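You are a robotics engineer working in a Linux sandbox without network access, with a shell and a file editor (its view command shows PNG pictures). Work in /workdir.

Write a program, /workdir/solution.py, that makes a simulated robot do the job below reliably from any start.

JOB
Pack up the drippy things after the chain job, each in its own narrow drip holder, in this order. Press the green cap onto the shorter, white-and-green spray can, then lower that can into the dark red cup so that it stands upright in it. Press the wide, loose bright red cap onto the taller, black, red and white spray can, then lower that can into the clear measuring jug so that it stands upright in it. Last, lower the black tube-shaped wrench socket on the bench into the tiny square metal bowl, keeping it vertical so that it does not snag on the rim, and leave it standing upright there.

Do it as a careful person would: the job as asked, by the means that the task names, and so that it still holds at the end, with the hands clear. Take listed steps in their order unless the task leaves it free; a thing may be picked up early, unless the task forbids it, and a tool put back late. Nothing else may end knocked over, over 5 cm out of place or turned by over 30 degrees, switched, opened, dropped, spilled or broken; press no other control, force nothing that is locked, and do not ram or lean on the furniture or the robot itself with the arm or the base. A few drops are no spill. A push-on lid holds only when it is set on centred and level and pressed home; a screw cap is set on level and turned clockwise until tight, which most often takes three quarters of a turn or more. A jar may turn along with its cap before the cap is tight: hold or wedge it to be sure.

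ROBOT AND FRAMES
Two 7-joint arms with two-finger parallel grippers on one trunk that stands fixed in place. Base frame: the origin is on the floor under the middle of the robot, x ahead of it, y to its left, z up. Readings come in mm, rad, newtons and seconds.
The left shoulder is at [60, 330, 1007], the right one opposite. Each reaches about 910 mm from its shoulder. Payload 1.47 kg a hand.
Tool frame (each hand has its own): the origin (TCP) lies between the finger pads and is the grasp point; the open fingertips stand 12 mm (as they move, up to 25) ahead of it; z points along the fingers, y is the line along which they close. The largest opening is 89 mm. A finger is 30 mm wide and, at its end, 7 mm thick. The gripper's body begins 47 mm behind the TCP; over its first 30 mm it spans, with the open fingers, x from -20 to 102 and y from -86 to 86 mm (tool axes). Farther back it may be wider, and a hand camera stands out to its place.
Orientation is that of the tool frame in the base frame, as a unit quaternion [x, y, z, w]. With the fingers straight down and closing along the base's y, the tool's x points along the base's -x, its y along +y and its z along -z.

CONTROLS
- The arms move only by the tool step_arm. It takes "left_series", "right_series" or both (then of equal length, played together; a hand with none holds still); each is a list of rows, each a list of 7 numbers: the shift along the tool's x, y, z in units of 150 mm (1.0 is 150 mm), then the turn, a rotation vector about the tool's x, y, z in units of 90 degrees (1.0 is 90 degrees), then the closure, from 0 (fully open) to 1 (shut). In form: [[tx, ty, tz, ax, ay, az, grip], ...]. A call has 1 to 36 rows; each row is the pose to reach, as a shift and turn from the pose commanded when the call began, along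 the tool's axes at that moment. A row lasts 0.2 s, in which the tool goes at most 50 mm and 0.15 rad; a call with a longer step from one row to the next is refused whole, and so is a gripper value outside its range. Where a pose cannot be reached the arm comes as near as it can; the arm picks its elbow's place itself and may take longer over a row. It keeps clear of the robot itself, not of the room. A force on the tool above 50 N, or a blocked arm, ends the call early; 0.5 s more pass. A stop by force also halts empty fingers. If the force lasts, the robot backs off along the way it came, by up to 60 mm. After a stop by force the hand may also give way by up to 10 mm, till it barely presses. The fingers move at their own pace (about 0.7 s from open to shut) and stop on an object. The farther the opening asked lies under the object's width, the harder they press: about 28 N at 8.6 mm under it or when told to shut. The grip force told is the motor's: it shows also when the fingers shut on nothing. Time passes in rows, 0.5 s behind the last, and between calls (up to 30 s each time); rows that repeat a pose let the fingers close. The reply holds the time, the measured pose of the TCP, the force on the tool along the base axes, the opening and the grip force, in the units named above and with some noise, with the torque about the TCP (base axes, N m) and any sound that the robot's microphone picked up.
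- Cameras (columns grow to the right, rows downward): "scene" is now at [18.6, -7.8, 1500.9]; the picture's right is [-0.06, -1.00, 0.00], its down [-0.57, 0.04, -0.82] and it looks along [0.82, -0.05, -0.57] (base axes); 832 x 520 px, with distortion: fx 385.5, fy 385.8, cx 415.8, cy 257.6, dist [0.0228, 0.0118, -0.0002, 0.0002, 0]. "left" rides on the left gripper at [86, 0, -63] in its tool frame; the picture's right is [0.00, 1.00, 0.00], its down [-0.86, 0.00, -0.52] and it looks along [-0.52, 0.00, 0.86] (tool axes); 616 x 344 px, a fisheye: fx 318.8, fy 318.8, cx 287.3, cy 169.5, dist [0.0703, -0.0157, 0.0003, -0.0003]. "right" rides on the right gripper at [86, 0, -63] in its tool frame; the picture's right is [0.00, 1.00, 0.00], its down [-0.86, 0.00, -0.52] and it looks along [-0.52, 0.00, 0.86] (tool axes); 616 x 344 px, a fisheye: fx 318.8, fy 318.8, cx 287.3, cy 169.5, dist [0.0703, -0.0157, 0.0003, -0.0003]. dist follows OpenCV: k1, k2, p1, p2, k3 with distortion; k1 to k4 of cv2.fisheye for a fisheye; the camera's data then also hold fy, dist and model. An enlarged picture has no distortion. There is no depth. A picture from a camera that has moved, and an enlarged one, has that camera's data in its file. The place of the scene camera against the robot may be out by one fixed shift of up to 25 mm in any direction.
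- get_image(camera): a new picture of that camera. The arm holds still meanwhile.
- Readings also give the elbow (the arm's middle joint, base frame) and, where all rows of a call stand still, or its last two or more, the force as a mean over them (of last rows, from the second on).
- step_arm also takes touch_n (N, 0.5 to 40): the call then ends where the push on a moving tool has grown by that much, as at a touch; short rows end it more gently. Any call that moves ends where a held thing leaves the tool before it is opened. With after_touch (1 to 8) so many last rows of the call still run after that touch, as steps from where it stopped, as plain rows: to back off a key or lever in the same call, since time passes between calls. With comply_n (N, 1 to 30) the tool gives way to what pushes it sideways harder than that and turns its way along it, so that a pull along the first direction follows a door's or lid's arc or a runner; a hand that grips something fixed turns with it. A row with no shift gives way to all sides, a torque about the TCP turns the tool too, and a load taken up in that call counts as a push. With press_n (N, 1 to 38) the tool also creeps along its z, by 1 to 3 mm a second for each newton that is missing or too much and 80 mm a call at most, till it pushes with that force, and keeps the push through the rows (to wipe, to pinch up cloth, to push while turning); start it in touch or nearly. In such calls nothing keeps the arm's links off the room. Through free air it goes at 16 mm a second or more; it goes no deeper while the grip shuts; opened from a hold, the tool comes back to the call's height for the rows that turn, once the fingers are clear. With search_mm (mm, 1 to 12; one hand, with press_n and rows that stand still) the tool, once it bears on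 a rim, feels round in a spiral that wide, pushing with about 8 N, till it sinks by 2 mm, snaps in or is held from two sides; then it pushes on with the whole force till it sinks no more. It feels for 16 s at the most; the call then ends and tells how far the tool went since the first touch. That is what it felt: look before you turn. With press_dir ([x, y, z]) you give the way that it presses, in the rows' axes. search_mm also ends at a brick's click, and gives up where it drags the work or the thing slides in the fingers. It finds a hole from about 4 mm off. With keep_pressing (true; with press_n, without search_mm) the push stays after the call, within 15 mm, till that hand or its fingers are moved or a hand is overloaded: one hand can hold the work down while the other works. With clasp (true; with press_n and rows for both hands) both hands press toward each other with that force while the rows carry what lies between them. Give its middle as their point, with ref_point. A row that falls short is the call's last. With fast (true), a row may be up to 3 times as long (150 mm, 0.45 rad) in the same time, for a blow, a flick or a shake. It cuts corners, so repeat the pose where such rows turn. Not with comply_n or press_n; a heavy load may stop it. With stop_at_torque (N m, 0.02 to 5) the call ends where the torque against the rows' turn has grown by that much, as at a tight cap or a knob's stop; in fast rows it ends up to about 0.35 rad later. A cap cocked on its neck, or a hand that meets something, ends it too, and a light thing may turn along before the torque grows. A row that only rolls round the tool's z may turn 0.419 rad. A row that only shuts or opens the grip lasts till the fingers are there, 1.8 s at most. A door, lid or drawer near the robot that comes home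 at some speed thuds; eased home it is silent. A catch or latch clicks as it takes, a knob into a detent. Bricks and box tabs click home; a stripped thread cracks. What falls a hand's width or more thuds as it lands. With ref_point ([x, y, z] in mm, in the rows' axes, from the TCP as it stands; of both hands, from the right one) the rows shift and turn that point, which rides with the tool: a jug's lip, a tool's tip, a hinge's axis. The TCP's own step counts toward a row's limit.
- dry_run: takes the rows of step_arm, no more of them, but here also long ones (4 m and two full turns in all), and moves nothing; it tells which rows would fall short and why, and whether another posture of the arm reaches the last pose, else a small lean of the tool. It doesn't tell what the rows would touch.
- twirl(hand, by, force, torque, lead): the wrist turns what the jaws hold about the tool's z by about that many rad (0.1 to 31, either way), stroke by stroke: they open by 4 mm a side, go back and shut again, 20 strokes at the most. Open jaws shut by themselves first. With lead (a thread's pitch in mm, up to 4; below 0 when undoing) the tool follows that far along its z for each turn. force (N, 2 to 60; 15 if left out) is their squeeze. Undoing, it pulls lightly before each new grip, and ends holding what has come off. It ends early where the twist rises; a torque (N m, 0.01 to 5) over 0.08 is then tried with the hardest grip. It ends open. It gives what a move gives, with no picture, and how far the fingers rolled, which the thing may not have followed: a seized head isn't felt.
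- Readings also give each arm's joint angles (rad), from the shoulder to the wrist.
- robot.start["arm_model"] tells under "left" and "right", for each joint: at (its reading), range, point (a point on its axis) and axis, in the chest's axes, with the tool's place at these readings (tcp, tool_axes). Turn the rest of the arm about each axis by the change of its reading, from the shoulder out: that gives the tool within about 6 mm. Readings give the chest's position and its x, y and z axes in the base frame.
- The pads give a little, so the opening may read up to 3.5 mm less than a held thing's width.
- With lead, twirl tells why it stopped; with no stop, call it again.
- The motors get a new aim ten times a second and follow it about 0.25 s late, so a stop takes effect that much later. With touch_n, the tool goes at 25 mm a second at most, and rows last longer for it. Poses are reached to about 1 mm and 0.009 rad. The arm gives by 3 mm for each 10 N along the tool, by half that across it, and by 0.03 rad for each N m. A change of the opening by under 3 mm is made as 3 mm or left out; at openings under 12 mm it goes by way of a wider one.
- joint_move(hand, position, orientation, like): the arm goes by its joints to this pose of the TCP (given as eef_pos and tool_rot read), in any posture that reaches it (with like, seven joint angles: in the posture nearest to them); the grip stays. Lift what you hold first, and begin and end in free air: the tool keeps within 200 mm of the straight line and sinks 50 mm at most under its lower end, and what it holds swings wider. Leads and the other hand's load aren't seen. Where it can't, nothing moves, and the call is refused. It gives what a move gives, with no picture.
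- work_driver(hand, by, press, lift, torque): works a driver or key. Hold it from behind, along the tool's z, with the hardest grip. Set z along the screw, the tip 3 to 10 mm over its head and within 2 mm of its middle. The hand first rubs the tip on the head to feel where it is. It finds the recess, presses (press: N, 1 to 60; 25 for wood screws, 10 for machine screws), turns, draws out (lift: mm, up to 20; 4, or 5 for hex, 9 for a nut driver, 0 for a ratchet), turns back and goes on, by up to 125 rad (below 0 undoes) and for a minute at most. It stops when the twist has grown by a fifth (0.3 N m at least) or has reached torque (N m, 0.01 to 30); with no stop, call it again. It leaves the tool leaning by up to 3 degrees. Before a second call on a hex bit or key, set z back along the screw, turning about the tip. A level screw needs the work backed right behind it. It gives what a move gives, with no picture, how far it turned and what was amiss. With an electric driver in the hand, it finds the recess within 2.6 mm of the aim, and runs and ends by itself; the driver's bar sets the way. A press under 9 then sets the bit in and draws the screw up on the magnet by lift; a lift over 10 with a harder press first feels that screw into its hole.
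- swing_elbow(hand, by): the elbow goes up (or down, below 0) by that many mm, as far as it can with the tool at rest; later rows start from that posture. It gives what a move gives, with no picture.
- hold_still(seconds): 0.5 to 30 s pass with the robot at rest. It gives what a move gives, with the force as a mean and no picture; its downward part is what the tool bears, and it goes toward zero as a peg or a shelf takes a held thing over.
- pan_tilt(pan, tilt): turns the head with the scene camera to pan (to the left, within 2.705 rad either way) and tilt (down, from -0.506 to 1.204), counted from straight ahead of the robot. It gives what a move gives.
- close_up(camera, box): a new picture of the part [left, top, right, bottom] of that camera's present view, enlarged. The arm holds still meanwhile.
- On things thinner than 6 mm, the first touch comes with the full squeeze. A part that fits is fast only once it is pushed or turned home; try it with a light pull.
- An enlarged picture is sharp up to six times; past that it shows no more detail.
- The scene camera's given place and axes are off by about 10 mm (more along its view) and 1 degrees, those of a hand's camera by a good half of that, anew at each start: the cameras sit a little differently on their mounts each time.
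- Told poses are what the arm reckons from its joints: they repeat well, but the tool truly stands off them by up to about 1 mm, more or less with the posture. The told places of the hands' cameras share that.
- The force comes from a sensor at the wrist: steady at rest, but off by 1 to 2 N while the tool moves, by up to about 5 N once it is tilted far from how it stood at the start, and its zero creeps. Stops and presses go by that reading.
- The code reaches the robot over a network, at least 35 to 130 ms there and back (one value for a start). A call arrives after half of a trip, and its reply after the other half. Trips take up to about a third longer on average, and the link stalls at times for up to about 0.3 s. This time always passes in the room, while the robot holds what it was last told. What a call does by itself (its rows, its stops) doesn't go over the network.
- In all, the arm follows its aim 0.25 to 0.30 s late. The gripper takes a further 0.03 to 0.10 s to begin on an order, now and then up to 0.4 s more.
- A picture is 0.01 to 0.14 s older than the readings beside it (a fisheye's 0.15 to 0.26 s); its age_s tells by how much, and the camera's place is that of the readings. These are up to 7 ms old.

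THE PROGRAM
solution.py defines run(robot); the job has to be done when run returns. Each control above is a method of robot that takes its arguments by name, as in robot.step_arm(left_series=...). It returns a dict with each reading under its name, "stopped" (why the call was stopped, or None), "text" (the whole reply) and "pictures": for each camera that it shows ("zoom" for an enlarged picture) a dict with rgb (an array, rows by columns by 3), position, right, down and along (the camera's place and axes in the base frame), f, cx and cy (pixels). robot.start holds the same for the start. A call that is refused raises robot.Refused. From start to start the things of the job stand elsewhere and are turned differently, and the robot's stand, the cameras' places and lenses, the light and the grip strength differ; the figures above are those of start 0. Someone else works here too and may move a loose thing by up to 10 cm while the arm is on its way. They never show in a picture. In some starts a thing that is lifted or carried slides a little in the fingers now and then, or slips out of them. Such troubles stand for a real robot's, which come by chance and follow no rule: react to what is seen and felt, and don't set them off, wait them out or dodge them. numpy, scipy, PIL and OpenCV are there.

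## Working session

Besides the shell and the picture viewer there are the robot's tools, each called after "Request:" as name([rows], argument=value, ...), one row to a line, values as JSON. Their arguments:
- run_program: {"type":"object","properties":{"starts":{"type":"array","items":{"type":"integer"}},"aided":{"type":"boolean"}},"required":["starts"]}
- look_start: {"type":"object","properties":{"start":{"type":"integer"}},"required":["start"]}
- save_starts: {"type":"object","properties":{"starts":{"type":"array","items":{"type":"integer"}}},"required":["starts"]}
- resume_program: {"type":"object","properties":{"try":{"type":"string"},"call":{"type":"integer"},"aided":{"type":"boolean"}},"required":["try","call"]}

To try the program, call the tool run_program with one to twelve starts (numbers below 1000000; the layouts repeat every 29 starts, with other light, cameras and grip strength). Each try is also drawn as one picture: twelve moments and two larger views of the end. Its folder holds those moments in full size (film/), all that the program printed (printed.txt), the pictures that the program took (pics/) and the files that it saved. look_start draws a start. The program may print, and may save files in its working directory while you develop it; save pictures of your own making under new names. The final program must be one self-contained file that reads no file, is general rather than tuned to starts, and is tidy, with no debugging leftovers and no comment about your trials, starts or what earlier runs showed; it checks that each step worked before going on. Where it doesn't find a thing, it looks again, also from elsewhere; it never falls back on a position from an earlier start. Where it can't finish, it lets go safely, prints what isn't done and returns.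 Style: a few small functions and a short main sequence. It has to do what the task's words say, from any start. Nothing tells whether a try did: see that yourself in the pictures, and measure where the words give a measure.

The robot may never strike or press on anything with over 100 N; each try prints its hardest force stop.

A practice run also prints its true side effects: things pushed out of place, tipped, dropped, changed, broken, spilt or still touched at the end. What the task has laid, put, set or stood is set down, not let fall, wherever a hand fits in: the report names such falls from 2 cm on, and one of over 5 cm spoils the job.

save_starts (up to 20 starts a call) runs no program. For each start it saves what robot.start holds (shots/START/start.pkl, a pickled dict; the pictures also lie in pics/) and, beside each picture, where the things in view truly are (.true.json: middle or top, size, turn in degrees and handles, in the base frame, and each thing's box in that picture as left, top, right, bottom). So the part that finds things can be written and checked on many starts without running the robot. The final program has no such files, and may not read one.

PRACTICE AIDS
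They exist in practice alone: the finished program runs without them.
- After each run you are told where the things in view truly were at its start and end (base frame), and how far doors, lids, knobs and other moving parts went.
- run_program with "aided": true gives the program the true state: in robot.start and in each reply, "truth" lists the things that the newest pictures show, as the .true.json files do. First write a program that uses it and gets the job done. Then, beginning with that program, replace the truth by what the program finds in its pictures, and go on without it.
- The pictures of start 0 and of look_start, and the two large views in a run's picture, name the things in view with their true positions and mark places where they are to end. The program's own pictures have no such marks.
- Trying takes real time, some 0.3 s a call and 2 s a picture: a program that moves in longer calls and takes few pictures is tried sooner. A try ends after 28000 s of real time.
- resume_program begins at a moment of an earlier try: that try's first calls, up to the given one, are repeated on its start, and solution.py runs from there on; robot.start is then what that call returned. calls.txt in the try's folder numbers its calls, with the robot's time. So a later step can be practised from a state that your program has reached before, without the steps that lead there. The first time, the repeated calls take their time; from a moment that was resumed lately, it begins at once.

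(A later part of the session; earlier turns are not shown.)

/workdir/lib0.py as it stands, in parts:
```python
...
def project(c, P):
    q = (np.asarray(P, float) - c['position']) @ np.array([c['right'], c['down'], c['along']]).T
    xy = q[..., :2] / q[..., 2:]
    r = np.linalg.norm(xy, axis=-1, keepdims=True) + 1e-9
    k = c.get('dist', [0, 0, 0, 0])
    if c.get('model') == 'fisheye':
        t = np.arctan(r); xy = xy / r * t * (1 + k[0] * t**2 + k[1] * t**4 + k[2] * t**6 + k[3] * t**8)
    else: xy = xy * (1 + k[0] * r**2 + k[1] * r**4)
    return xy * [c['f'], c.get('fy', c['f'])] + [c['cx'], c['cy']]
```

View /workdir/my/a.png

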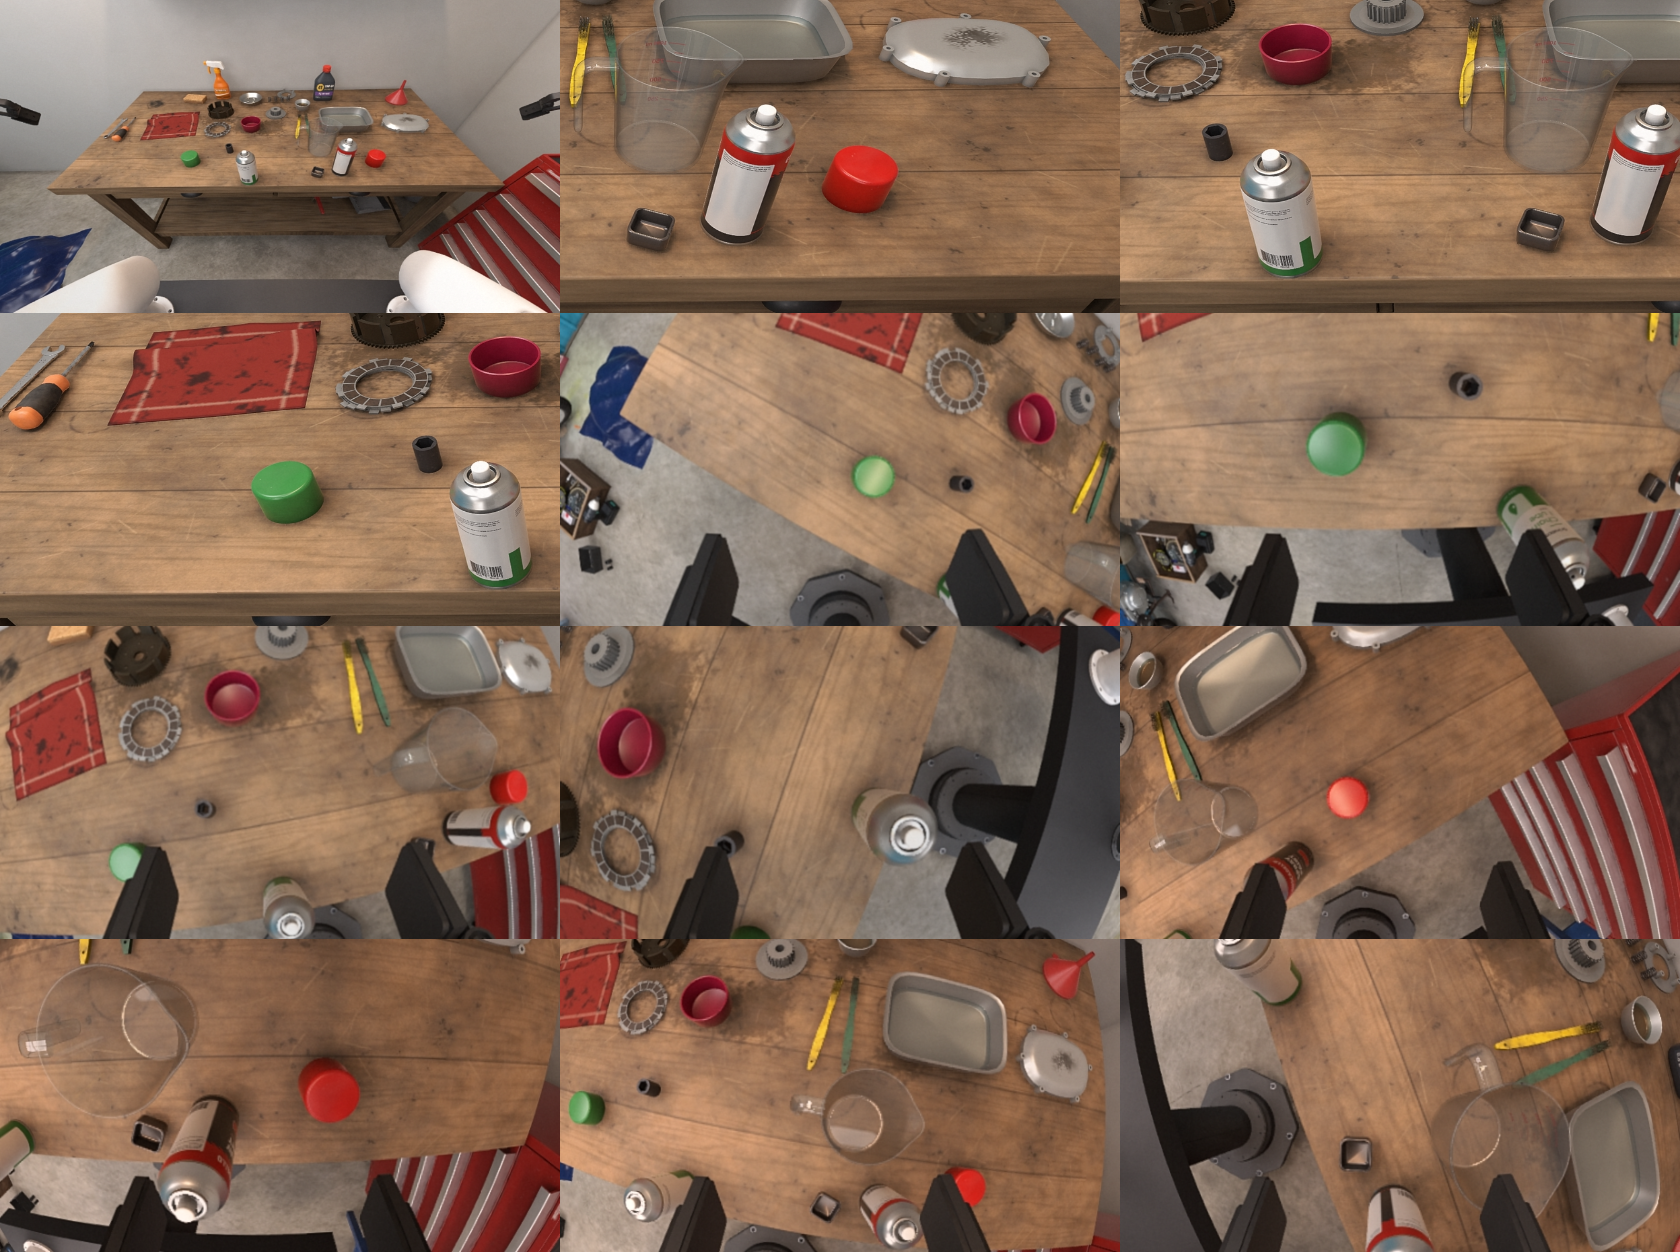

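```bash
cd /workdir; cat > cal.py <<'E'
from lib0 import *
import itertools, sys, time, glob
from scipy.optimize import least_squares
BENCH=820.
def axes(c): return np.array([c['right'],c['down'],c['along']])
def grain(c):
    x,y=np.mgrid[400:1000,-700:700]
    P=np.dstack([x,y,np.full(x.shape,BENCH)])
    uv=project(c,P).astype(np.float32)
    uv[(P-c['position'])@c['along']<50]=-9
    rgb=cv2.remap(c['rgb'],uv,None,cv2.INTER_LINEAR).astype(np.float32)
    g=np.log(cv2.GaussianBlur(rgb.sum(2),(0,0),1.2)+10)
    g=g-cv2.GaussianBlur(g,(0,0),8)
    r,gr,b=cv2.GaussianBlur(rgb,(0,0),2).transpose(2,0,1)+1
    wood=(r>1.08*gr)&(gr>1.08*b)&(r>45)
    mask=cv2.erode(wood.astype(np.uint8),np.ones((15,15)))
    img=np.clip(128+g*900,0,255).astype(np.uint8)
    k,d=cv2.SIFT_create(2500,contrastThreshold=.02,edgeThreshold=8).detectAndCompute(img,mask)
    P=np.array([[400+p.pt[1],-700+p.pt[0],BENCH] for p in k])
    return P,d,img*mask
def solve(pics,names,free=False):
    F=[grain(c) for c in pics]
    I,Ps=[],[]
    for i,j in itertools.combinations(range(len(pics)),2):
        if names[i]==names[j]=='scene': continue
        (P,d,_),(Q,e,_)=F[i],F[j]
        near=(np.linalg.norm(P[:,None,:2]-Q[:,:2],axis=2)<70).astype(np.uint8)
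        for m in cv2.BFMatcher().knnMatch(d,e,2,near):
            if len(m)==2 and m[0].distance<.65*m[1].distance and m[0].distance<250:
                I.append((i,j)); Ps.append((P[m[0].queryIdx],Q[m[0].trainIdx]))
    I,Ps=np.array(I),np.array(Ps)
    A=np.array([axes(c) for c in pics]); C=np.array([c['position'] for c in pics])
    cam=np.array([['left','right','scene'].index(n) for n in names])
    rays=np.einsum('nkij,nkj->nki',A[I],Ps-C[I])
    def gaps(x):
        f=x[:18].reshape(3,6)[cam]
        A2=Rot.from_rotvec(f[:,3:]/1000).as_matrix()@A; C2=C+np.einsum('ni,nij->nj',f[:,:3],A)
        d=np.einsum('nki,nkij->nkj',rays,A2[I]); o=C2[I]
        hit=o+d*((BENCH+x[18]-o[...,2])/d[...,2])[...,None]
        return (hit[:,0]-hit[:,1])[:,:2]
    x=np.zeros(19); sig=np.r_[[5,5,5,10,10,10]*2,[20]*6,30 if free else .01]
    for s in (10,3,1):
        x=least_squares(lambda x:np.r_[gaps(x).ravel(),x/sig],x,loss='cauchy',f_scale=s).x
    e=np.linalg.norm(gaps(x),axis=1)
    return x,e,I,F
if __name__=='__main__':
    np.set_printoptions(precision=1,suppress=True,linewidth=200)
    for f in sorted(glob.glob('runs/006*/log.pkl')):
        L=pickle.load(open(f,'rb'))[1:]
        t=time.time()
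        x,e,I,F=solve([l[2] for l in L],[l[1] for l in L],len(sys.argv)>1)
        ok=e<2
        print(f[9:-8],x,len(e),ok.sum(),np.median(e[ok]).round(2),np.bincount(I[ok].ravel()),round(time.time()-t,1))
        pickle.dump(x,open(f.replace('log','cal'),'wb'))
    cv2.imwrite('my/a.png',np.vstack([F[1][2],F[5][2]]))
E
python3 cal.py free; python3 cal.py
```

```text
start1 [-1.3  1.5  5.5  9.5 13.   9.3 -1.6  1.3  1.   0.6 -4.6 -2.7 -9.2  5.7 -5.8  5.3  8.4 -9.6  0.8] 6021 5434 0.71 [ 587  761  616 1078  900 1517 1246 1142  783 1482  756] 10.8
start11 [ 10.3   0.3  -9.4  -3.2  -8.3  -4.4   6.3   2.9  -2.1  -8.6   8.2   2.6  15.4   3.9 -21.1   5.8   0.7 -11.8   0.7] 6636 6037 0.62 [ 277 1035  905 1763 1156 1920 1577  793  521 1316  811] 10.4
start13 [ -8.2   7.5  11.8   0.2   2.3 -14.4   1.    1.5  -1.   -2.4   8.5  -0.6  10.1 -12.9   6.8  -3.6  23.7   8.8   1.5] 7238 6525 0.6 [ 748 1250  864 1241  927 1543 1482 1188  988 1622 1197] 10.3
start14 [  1.   -4.9   7.2  -4.2  -6.5   6.6   6.2   9.    4.5   5.4  10.6  -3.9   7.7  -2.6 -14.4 -12.4  -9.4  -4.6   1.1] 7302 6551 0.76 [ 672 1177 1058 1466 1181 1840 1521  885  861 1470  971] 10.0
start2 [ -3.    2.6  -8.4   7.1   1.7   1.2  -1.5  -2.5  -8.9   2.5   8.7 -11.6  -6.9  -1.5 -13.3  -7.8 -16.   -1.4   1.1] 6972 6344 0.63 [ 446  974  807 1308 1293 1896 1544 1047  816 1483 1074] 9.6
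start3 [  4.3  10.3  -9.1  12.5   4.6   1.    3.1  -0.5  11.4 -14.1   5.8  15.7  21.   -4.8  -3.7   3.8   5.5   1.    1.1] 5013 4437 0.71 [ 642  465  528  803  507 1240  671 1048  811 1378  781] 9.6
start4 [ -6.1  -1.6  -0.7   7.    6.1 -12.2  -0.6  -9.5  -9.6  -8.3  -7.8  -5.4   8.4   2.1   1.6   3.5   9.3  -8.1   1.6] 7535 6759 0.73 [ 572 1119  886 1511 1236 1747 1837 1096  868 1582 1064] 10.9
start5 [ -8.5  -0.2  -5.3  12.2  10.4  -7.9   3.7  -2.3  -7.1  10.7   3.7   1.2   0.2 -27.4  -2.4   8.7  18.6  -5.7   0.4] 6114 5469 0.65 [ 420  879  856 1487  703 1864 1467  650  427 1490  695] 10.2
start6 [  0.5   6.3   1.5   0.2  -2.   -5.    3.7   0.2   1.7   8.3   5.2 -12.2 -14.3 -13.1   6.8  14.3 -12.6   3.    1. ] 7749 7204 0.57 [ 633 1372 1005 1752 1044 2065 1949  940  693 1869 1086] 11.6
start7 [  5.8   2.8  10.6  -1.    1.8 -10.1   2.6   3.3   8.9  21.7   2.6   3.8  12.8   3.9 -13.8  -1.9   2.5  -5.4   1.1] 4243 3758 0.69 [ 553  632  589  880  562  953  779  541  540 1014  473] 8.3
start8 [  2.7   4.1  -1.2  -4.    0.6  -1.    5.7   5.1  -1.2   5.7   2.5  -5.7   3.2   9.  -37.9  -3.1   1.    7.9   0.3] 4842 4199 0.66 [ 602  769  716  653  394  902  919  745  763 1287  648] 9.7
start9 [  0.5  -3.7   2.9  -1.    9.2  12.7   1.8  -1.6   5.1  -2.8  -4.5  -4.4 -13.5  -8.3   7.   -3.4  14.9   5.8   1.4] 7552 6952 0.59 [ 618 1198 1035 1724 1232 2006 1795  924  676 1580 1116] 10.5
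start1 [-1.3  1.5  5.6  9.5 13.   9.3 -1.6  1.3  1.   0.6 -4.6 -2.7 -9.2  5.7 -5.8  5.3  8.4 -9.6  0.8] 6021 5434 0.71 [ 587  761  616 1078  900 1517 1246 1142  783 1482  756] 11.0
start11 [ 10.3   0.2  -9.4  -3.2  -8.3  -4.4   6.3   2.9  -2.   -8.6   8.2   2.6  15.4   3.9 -21.1   5.8   0.7 -11.8   0.6] 6636 6036 0.62 [ 277 1035  905 1763 1156 1920 1577  793  520 1316  810] 10.9
start13 [ -8.2   7.5  11.8   0.2   2.3 -14.4   1.    1.5  -1.   -2.4   8.5  -0.6  10.1 -12.9   6.8  -3.6  23.7   8.8   1.5] 7238 6525 0.6 [ 748 1250  864 1241  927 1543 1482 1188  988 1622 1197] 10.9
start14 [  1.   -4.9   7.2  -4.2  -6.5   6.6   6.2   9.    4.5   5.4  10.6  -3.9   7.7  -2.6 -14.4 -12.4  -9.4  -4.6   1.1] 7302 6551 0.76 [ 672 1177 1058 1466 1181 1840 1521  885  861 1470  971] 10.3
start2 [ -3.    2.6  -8.3   7.1   1.7   1.2  -1.5  -2.6  -8.9   2.5   8.7 -11.6  -6.9  -1.5 -13.3  -7.8 -16.   -1.4   1.1] 6972 6343 0.63 [ 446  974  807 1308 1292 1896 1543 1047  816 1483 1074] 10.9
start3 [  4.3  10.3  -9.1  12.5   4.6   1.    3.1  -0.5  11.4 -14.    5.8  15.7  21.   -4.8  -3.7   3.8   5.5   1.    1.1] 5013 4437 0.71 [ 642  465  528  803  507 1240  671 1048  811 1378  781] 10.4
start4 [ -6.1  -1.7  -0.7   7.    6.1 -12.2  -0.6  -9.5  -9.6  -8.3  -7.8  -5.4   8.4   2.1   1.6   3.5   9.3  -8.1   1.6] 7535 6759 0.73 [ 572 1119  886 1511 1236 1747 1837 1096  868 1582 1064] 11.8
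start5 [ -8.5  -0.3  -4.9  12.6  10.4  -7.8   3.7  -2.5  -6.8  11.1   3.8   1.2   0.2 -27.   -2.2   8.6  18.5  -5.6   0. ] 6114 5465 0.65 [ 420  877  854 1488  704 1860 1467  649  425 1490  696] 11.1
start6 [  0.5   6.3   1.5   0.2  -2.   -5.    3.7   0.2   1.7   8.3   5.2 -12.2 -14.3 -13.1   6.8  14.3 -12.6   3.    1. ] 7749 7204 0.57 [ 633 1372 1005 1752 1044 2065 1949  940  693 1869 1086] 12.1
start7 [  5.8   2.7  10.6  -1.    1.8 -10.1   2.6   3.3   8.9  21.7   2.6   3.8  12.8   3.9 -13.8  -1.9   2.5  -5.4   1.1] 4243 3758 0.69 [ 553  632  589  880  562  953  779  541  540 1014  473] 8.9
start8 [  2.7   3.9  -0.9  -3.7   0.6  -0.9   5.7   4.9  -0.9   6.1   2.5  -5.7   3.2   9.4 -37.7  -3.2   1.    7.9   0. ] 4842 4206 0.66 [ 601  770  717  653  393  904  918  749  769 1289  649] 10.5
start9 [  0.5  -3.7   2.9  -1.    9.2  12.7   1.8  -1.6   5.1  -2.8  -4.5  -4.4 -13.5  -8.3   7.   -3.4  14.9   5.8   1.4] 7552 6952 0.59 [ 618 1198 1035 1724 1232 2006 1795  924  676 1580 1116] 11.2
```

```bash
cd /workdir; cat > dv.py <<'E'
from lib0 import *
import json
NAMES={'chain lube can':'short can','spray can':'tall can','dark red parts cup':'cup','measuring jug':'jug','extra-large impact socket':'socket','float bowl':'bowl'}
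def axes(c): return np.array([c['right'],c['down'],c['along']])
def fixed(c,f):
    A=axes(c); A2=Rot.from_rotvec(f[3:]/1000).as_matrix()@A
    return dict(c,position=c['position']+f[:3]@A,right=A2[0],down=A2[1],along=A2[2])
def load(d):
    L=pickle.load(open(d+'/log.pkl','rb'))[1:]; x=pickle.load(open(d+'/cal.pkl','rb'))
    return [dict(fixed(l[2],x[:18].reshape(3,6)[['left','right','scene'].index(l[1])]),name=l[1]) for l in L]
def truth(s):
    T={}
    for c in ['scene','left','right']:
        for t in json.load(open(f'shots/{s%29}/pics/000_{c}.true.json'))['things']:
            if t['name'] in NAMES:
                p=np.array(t['centre'][:2]); y=np.radians(t['yaw'])
                if 'jug' in t['name']: p=p-14.5*np.array([np.cos(y),np.sin(y)])
                T[NAMES[t['name']]]=(p,t['yaw'])
    return T
E
cat > v2.py <<'E'
from dv import *
# side-on rectification: vertical plane through the thing's axis, facing the camera
out=[]
for s,k in ((4,'short can'),(4,'tall can'),(5,'jug'),(11,'cup')):
    P=load(f'runs/006_start{s}'); p,yaw=truth(s)[k]
    c=min(P[:3],key=lambda c:abs(project(c,[*p,880])[0]-416))
    sc=4; uv=project(c,[*p,820+(75 if k!='cup' else 30)]); w=(110 if k=='jug' else 75)
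    x0,y0=int(uv[0]-w),int(uv[1]-110)
    M=np.float32([[sc,0,-x0*sc+(sc-1)/2*0],[0,sc,-y0*sc]])
    im=cv2.warpAffine(c['rgb'][...,::-1],M,(w*2*sc,220*sc),flags=cv2.INTER_CUBIC)
    rings={'short can':[(0,32),(3,33),(126,33),(131,32.5),(149,15),(161.5,7)],'tall can':[(0,32),(3,33),(143,33),(148,32.5),(166,15),(179,7)],'jug':[(0,48),(145,58)],'cup':[(0,42),(45,45),(45,42)]}[k]
    for z,r in rings:
        a=np.linspace(0,6.283,50)
        q=(project(c,np.c_[p[0]+r*np.cos(a),p[1]+r*np.sin(a),a*0+820+z])-[x0,y0])*sc
        for u in q: cv2.circle(im,(int(u[0]),int(u[1])),1,(0,255,255),-1)
    out.append(im)
cv2.imwrite('my/a.png',np.vstack([np.hstack([out[0],out[1],out[0][:,:280]*0]),np.hstack(out[2:])]))
E
python3 v2.py
```

```text
(no output)
```

View /workdir/my/a.png

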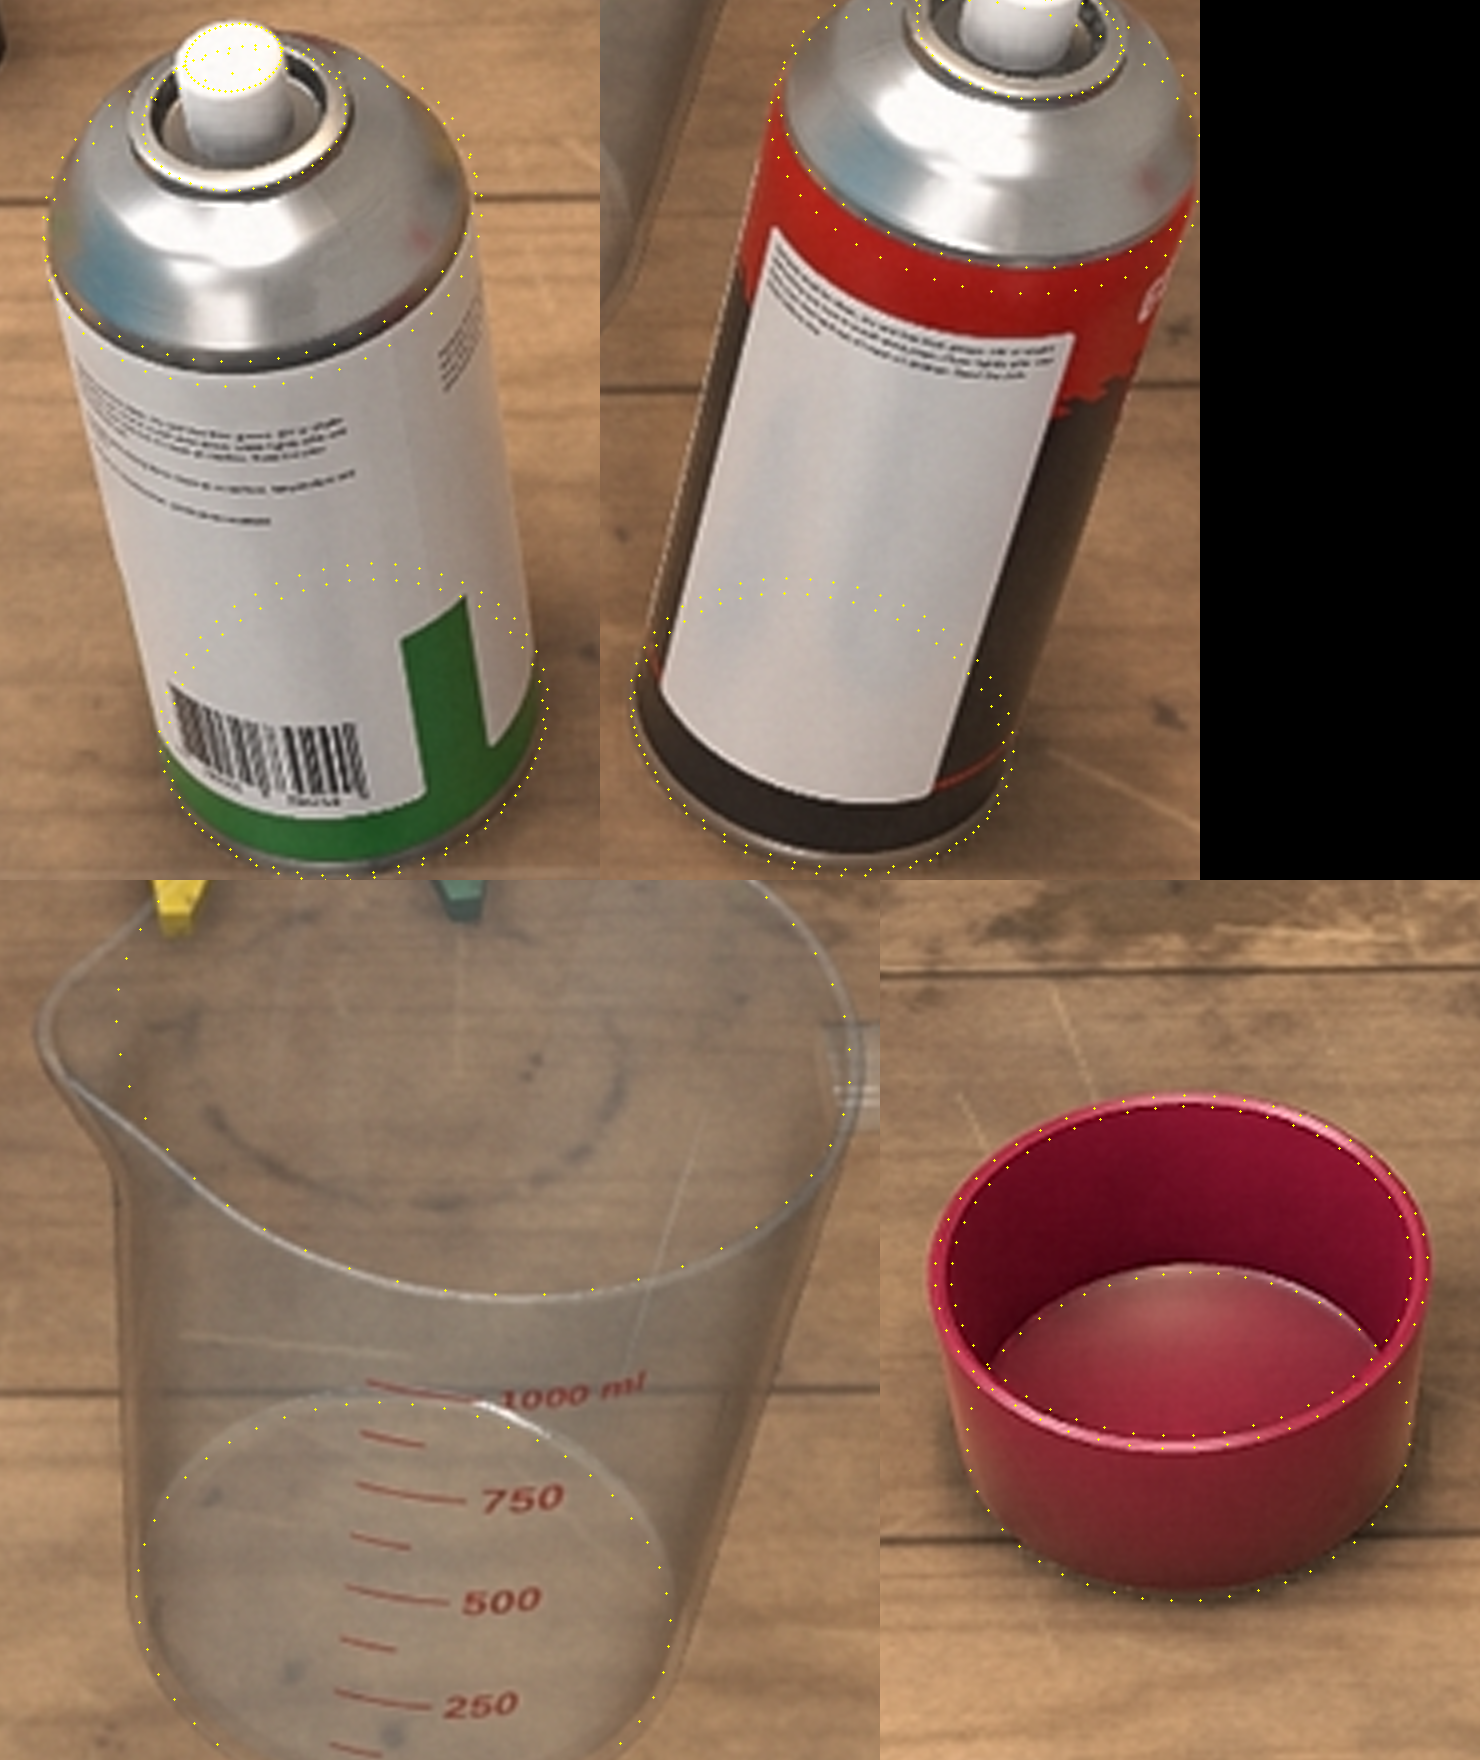

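```bash
cd /workdir; cat > v3.py <<'E'
from dv import *
import glob, collections
np.set_printoptions(precision=2,suppress=True,linewidth=200)
D=collections.defaultdict(list)
def sample(c,P):
    uv=project(c,P); h,w=c['rgb'].shape[:2]
    ok=(uv[:,0]>0)&(uv[:,0]<w-1)&(uv[:,1]>0)&(uv[:,1]<(h-1 if c['name']=='scene' else 215))
    im=cv2.GaussianBlur(c['rgb'].astype(np.float32),(0,0),1)
    v=np.log(im[uv[ok,1].astype(int),uv[ok,0].astype(int)]+8)
    return np.c_[v[:,0]-v[:,1],v[:,1]-v[:,2],v.max(1)]
rng=np.random.default_rng(0)
for d in sorted(glob.glob('runs/006*')):
    s=int(d.split('start')[1]); T=truth(s); P=load(d)
    sh={11:(-50,-50),14:(0,-50)}.get(s,(0,0))
    T['red']=(np.array([590,-370])+sh,0); T['green']=(np.array([600,350])+sh,0); T['rag']=(np.array([878,520])+sh,0)
    W=[]
    for c in P:
        G=np.c_[rng.uniform(450,760,3000),rng.uniform(-600,600,3000),np.full(3000,820)]
        v=sample(c,G); w=np.median(v,0); W.append(w); D['wood'].append(v-w)
        for k,z,r in (('red',30,24),('green',25,24),('cup',25,33),('rag',2,60),('socket',22,10),('bowl',14,14),('jug',70,35),('short can',90,25),('tall can',90,25),('tall can',158,15)):
            q=rng.uniform(-r*.7,r*.7,(60,2))+T[k][0]; D[k+str(z)].append(sample(c,np.c_[q,np.full(60,820+z)])-w)
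    print(s,W[1],W[3],W[5],W[7],W[9])
for k,v in D.items():
    v=np.vstack(v); print(k.ljust(12),*[np.percentile(v[:,i],[5,20,50,80,95]) for i in range(3)])
E
python3 v3.py
```

```text
1 [0.23 0.26 4.88] [0.21 0.22 5.01] [0.21 0.23 5.03] [0.25 0.26 5.04] [0.23 0.25 5.14]
11 [0.23 0.26 5.1 ] [0.21 0.2  5.13] [0.25 0.24 4.93] [0.21 0.23 5.15] [0.2  0.22 5.15]
13 [0.26 0.27 5.11] [0.22 0.26 5.22] [0.25 0.28 5.18] [0.25 0.25 5.05] [0.23 0.24 5.12]
14 [0.23 0.27 5.11] [0.2  0.25 5.12] [0.23 0.28 5.08] [0.26 0.24 5.06] [0.24 0.23 5.03]
2 [0.22 0.26 5.05] [0.23 0.26 5.27] [0.27 0.28 5.1 ] [0.22 0.24 5.01] [0.2  0.23 5.06]
3 [0.21 0.28 5.11] [0.23 0.24 4.99] [0.26 0.27 5.03] [0.25 0.27 5.03] [0.22 0.25 5.1 ]
4 [0.25 0.28 5.09] [0.21 0.23 5.15] [0.23 0.25 5.03] [0.32 0.28 4.98] [0.28 0.26 5.14]
5 [0.21 0.25 5.08] [0.26 0.27 5.24] [0.31 0.29 5.05] [0.23 0.24 4.94] [0.21 0.24 5.06]
6 [0.23 0.27 5.15] [0.23 0.23 5.18] [0.25 0.26 5.27] [0.29 0.27 5.14] [0.27 0.26 5.26]
7 [0.23 0.27 5.15] [0.24 0.24 5.15] [0.27 0.25 5.08] [0.23 0.24 5.01] [0.21 0.24 5.1 ]
8 [0.28 0.29 5.29] [0.26 0.25 4.98] [0.29 0.28 5.06] [0.26 0.26 5.1 ] [0.23 0.25 5.2 ]
9 [0.25 0.26 4.97] [0.2  0.22 5.09] [0.23 0.24 5.06] [0.3  0.27 4.98] [0.27 0.27 5.09]
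wood         [-0.15 -0.03  0.    0.02  0.06] [-0.17 -0.04  0.    0.03  0.06] [-0.4  -0.13  0.    0.1   0.2 ]
red30        [0.   0.22 0.98 1.15 1.29] [-0.19 -0.14 -0.12 -0.03  0.04] [-0.12  0.08  0.3   0.43  0.52]
green25      [-0.86 -0.7  -0.51 -0.29  0.01] [-0.03  0.01  0.1   0.29  0.39] [-0.38 -0.07  0.04  0.16  0.23]
cup25        [0.16 0.29 0.59 0.91 1.32] [-0.73 -0.49 -0.34 -0.24 -0.18] [-0.5  -0.19 -0.08  0.04  0.17]
rag2         [0.33 0.6  0.67 0.69 0.7 ] [-0.17 -0.13 -0.12 -0.1  -0.08] [-0.44 -0.13 -0.05  0.03  0.08]
socket22     [-0.2  -0.16 -0.11 -0.06  0.  ] [-0.26 -0.24 -0.19 -0.14 -0.05] [-1.58 -1.25 -1.05 -0.62 -0.36]
bowl14       [-0.18 -0.13 -0.08 -0.06 -0.04] [-0.23 -0.19 -0.15 -0.11 -0.09] [-0.93 -0.66 -0.29  0.05  0.33]
jug70        [-0.15 -0.12 -0.07 -0.04 -0.02] [-0.18 -0.14 -0.09 -0.04 -0.02] [-0.17 -0.11 -0.03  0.07  0.26]
short can90  [-0.25 -0.21 -0.17 -0.13 -0.05] [-0.25 -0.23 -0.2  -0.15 -0.08] [-0.36 -0.19 -0.01  0.14  0.34]
tall can90   [-0.23 -0.19 -0.11  0.79  1.19] [-0.25 -0.23 -0.17 -0.09  0.03] [-0.97 -0.22 -0.02  0.2   0.35]
tall can158  [-0.25 -0.22 -0.2  -0.17 -0.14] [-0.27 -0.24 -0.21 -0.17 -0.14] [-0.42 -0.19  0.04  0.31  0.5 ]
```

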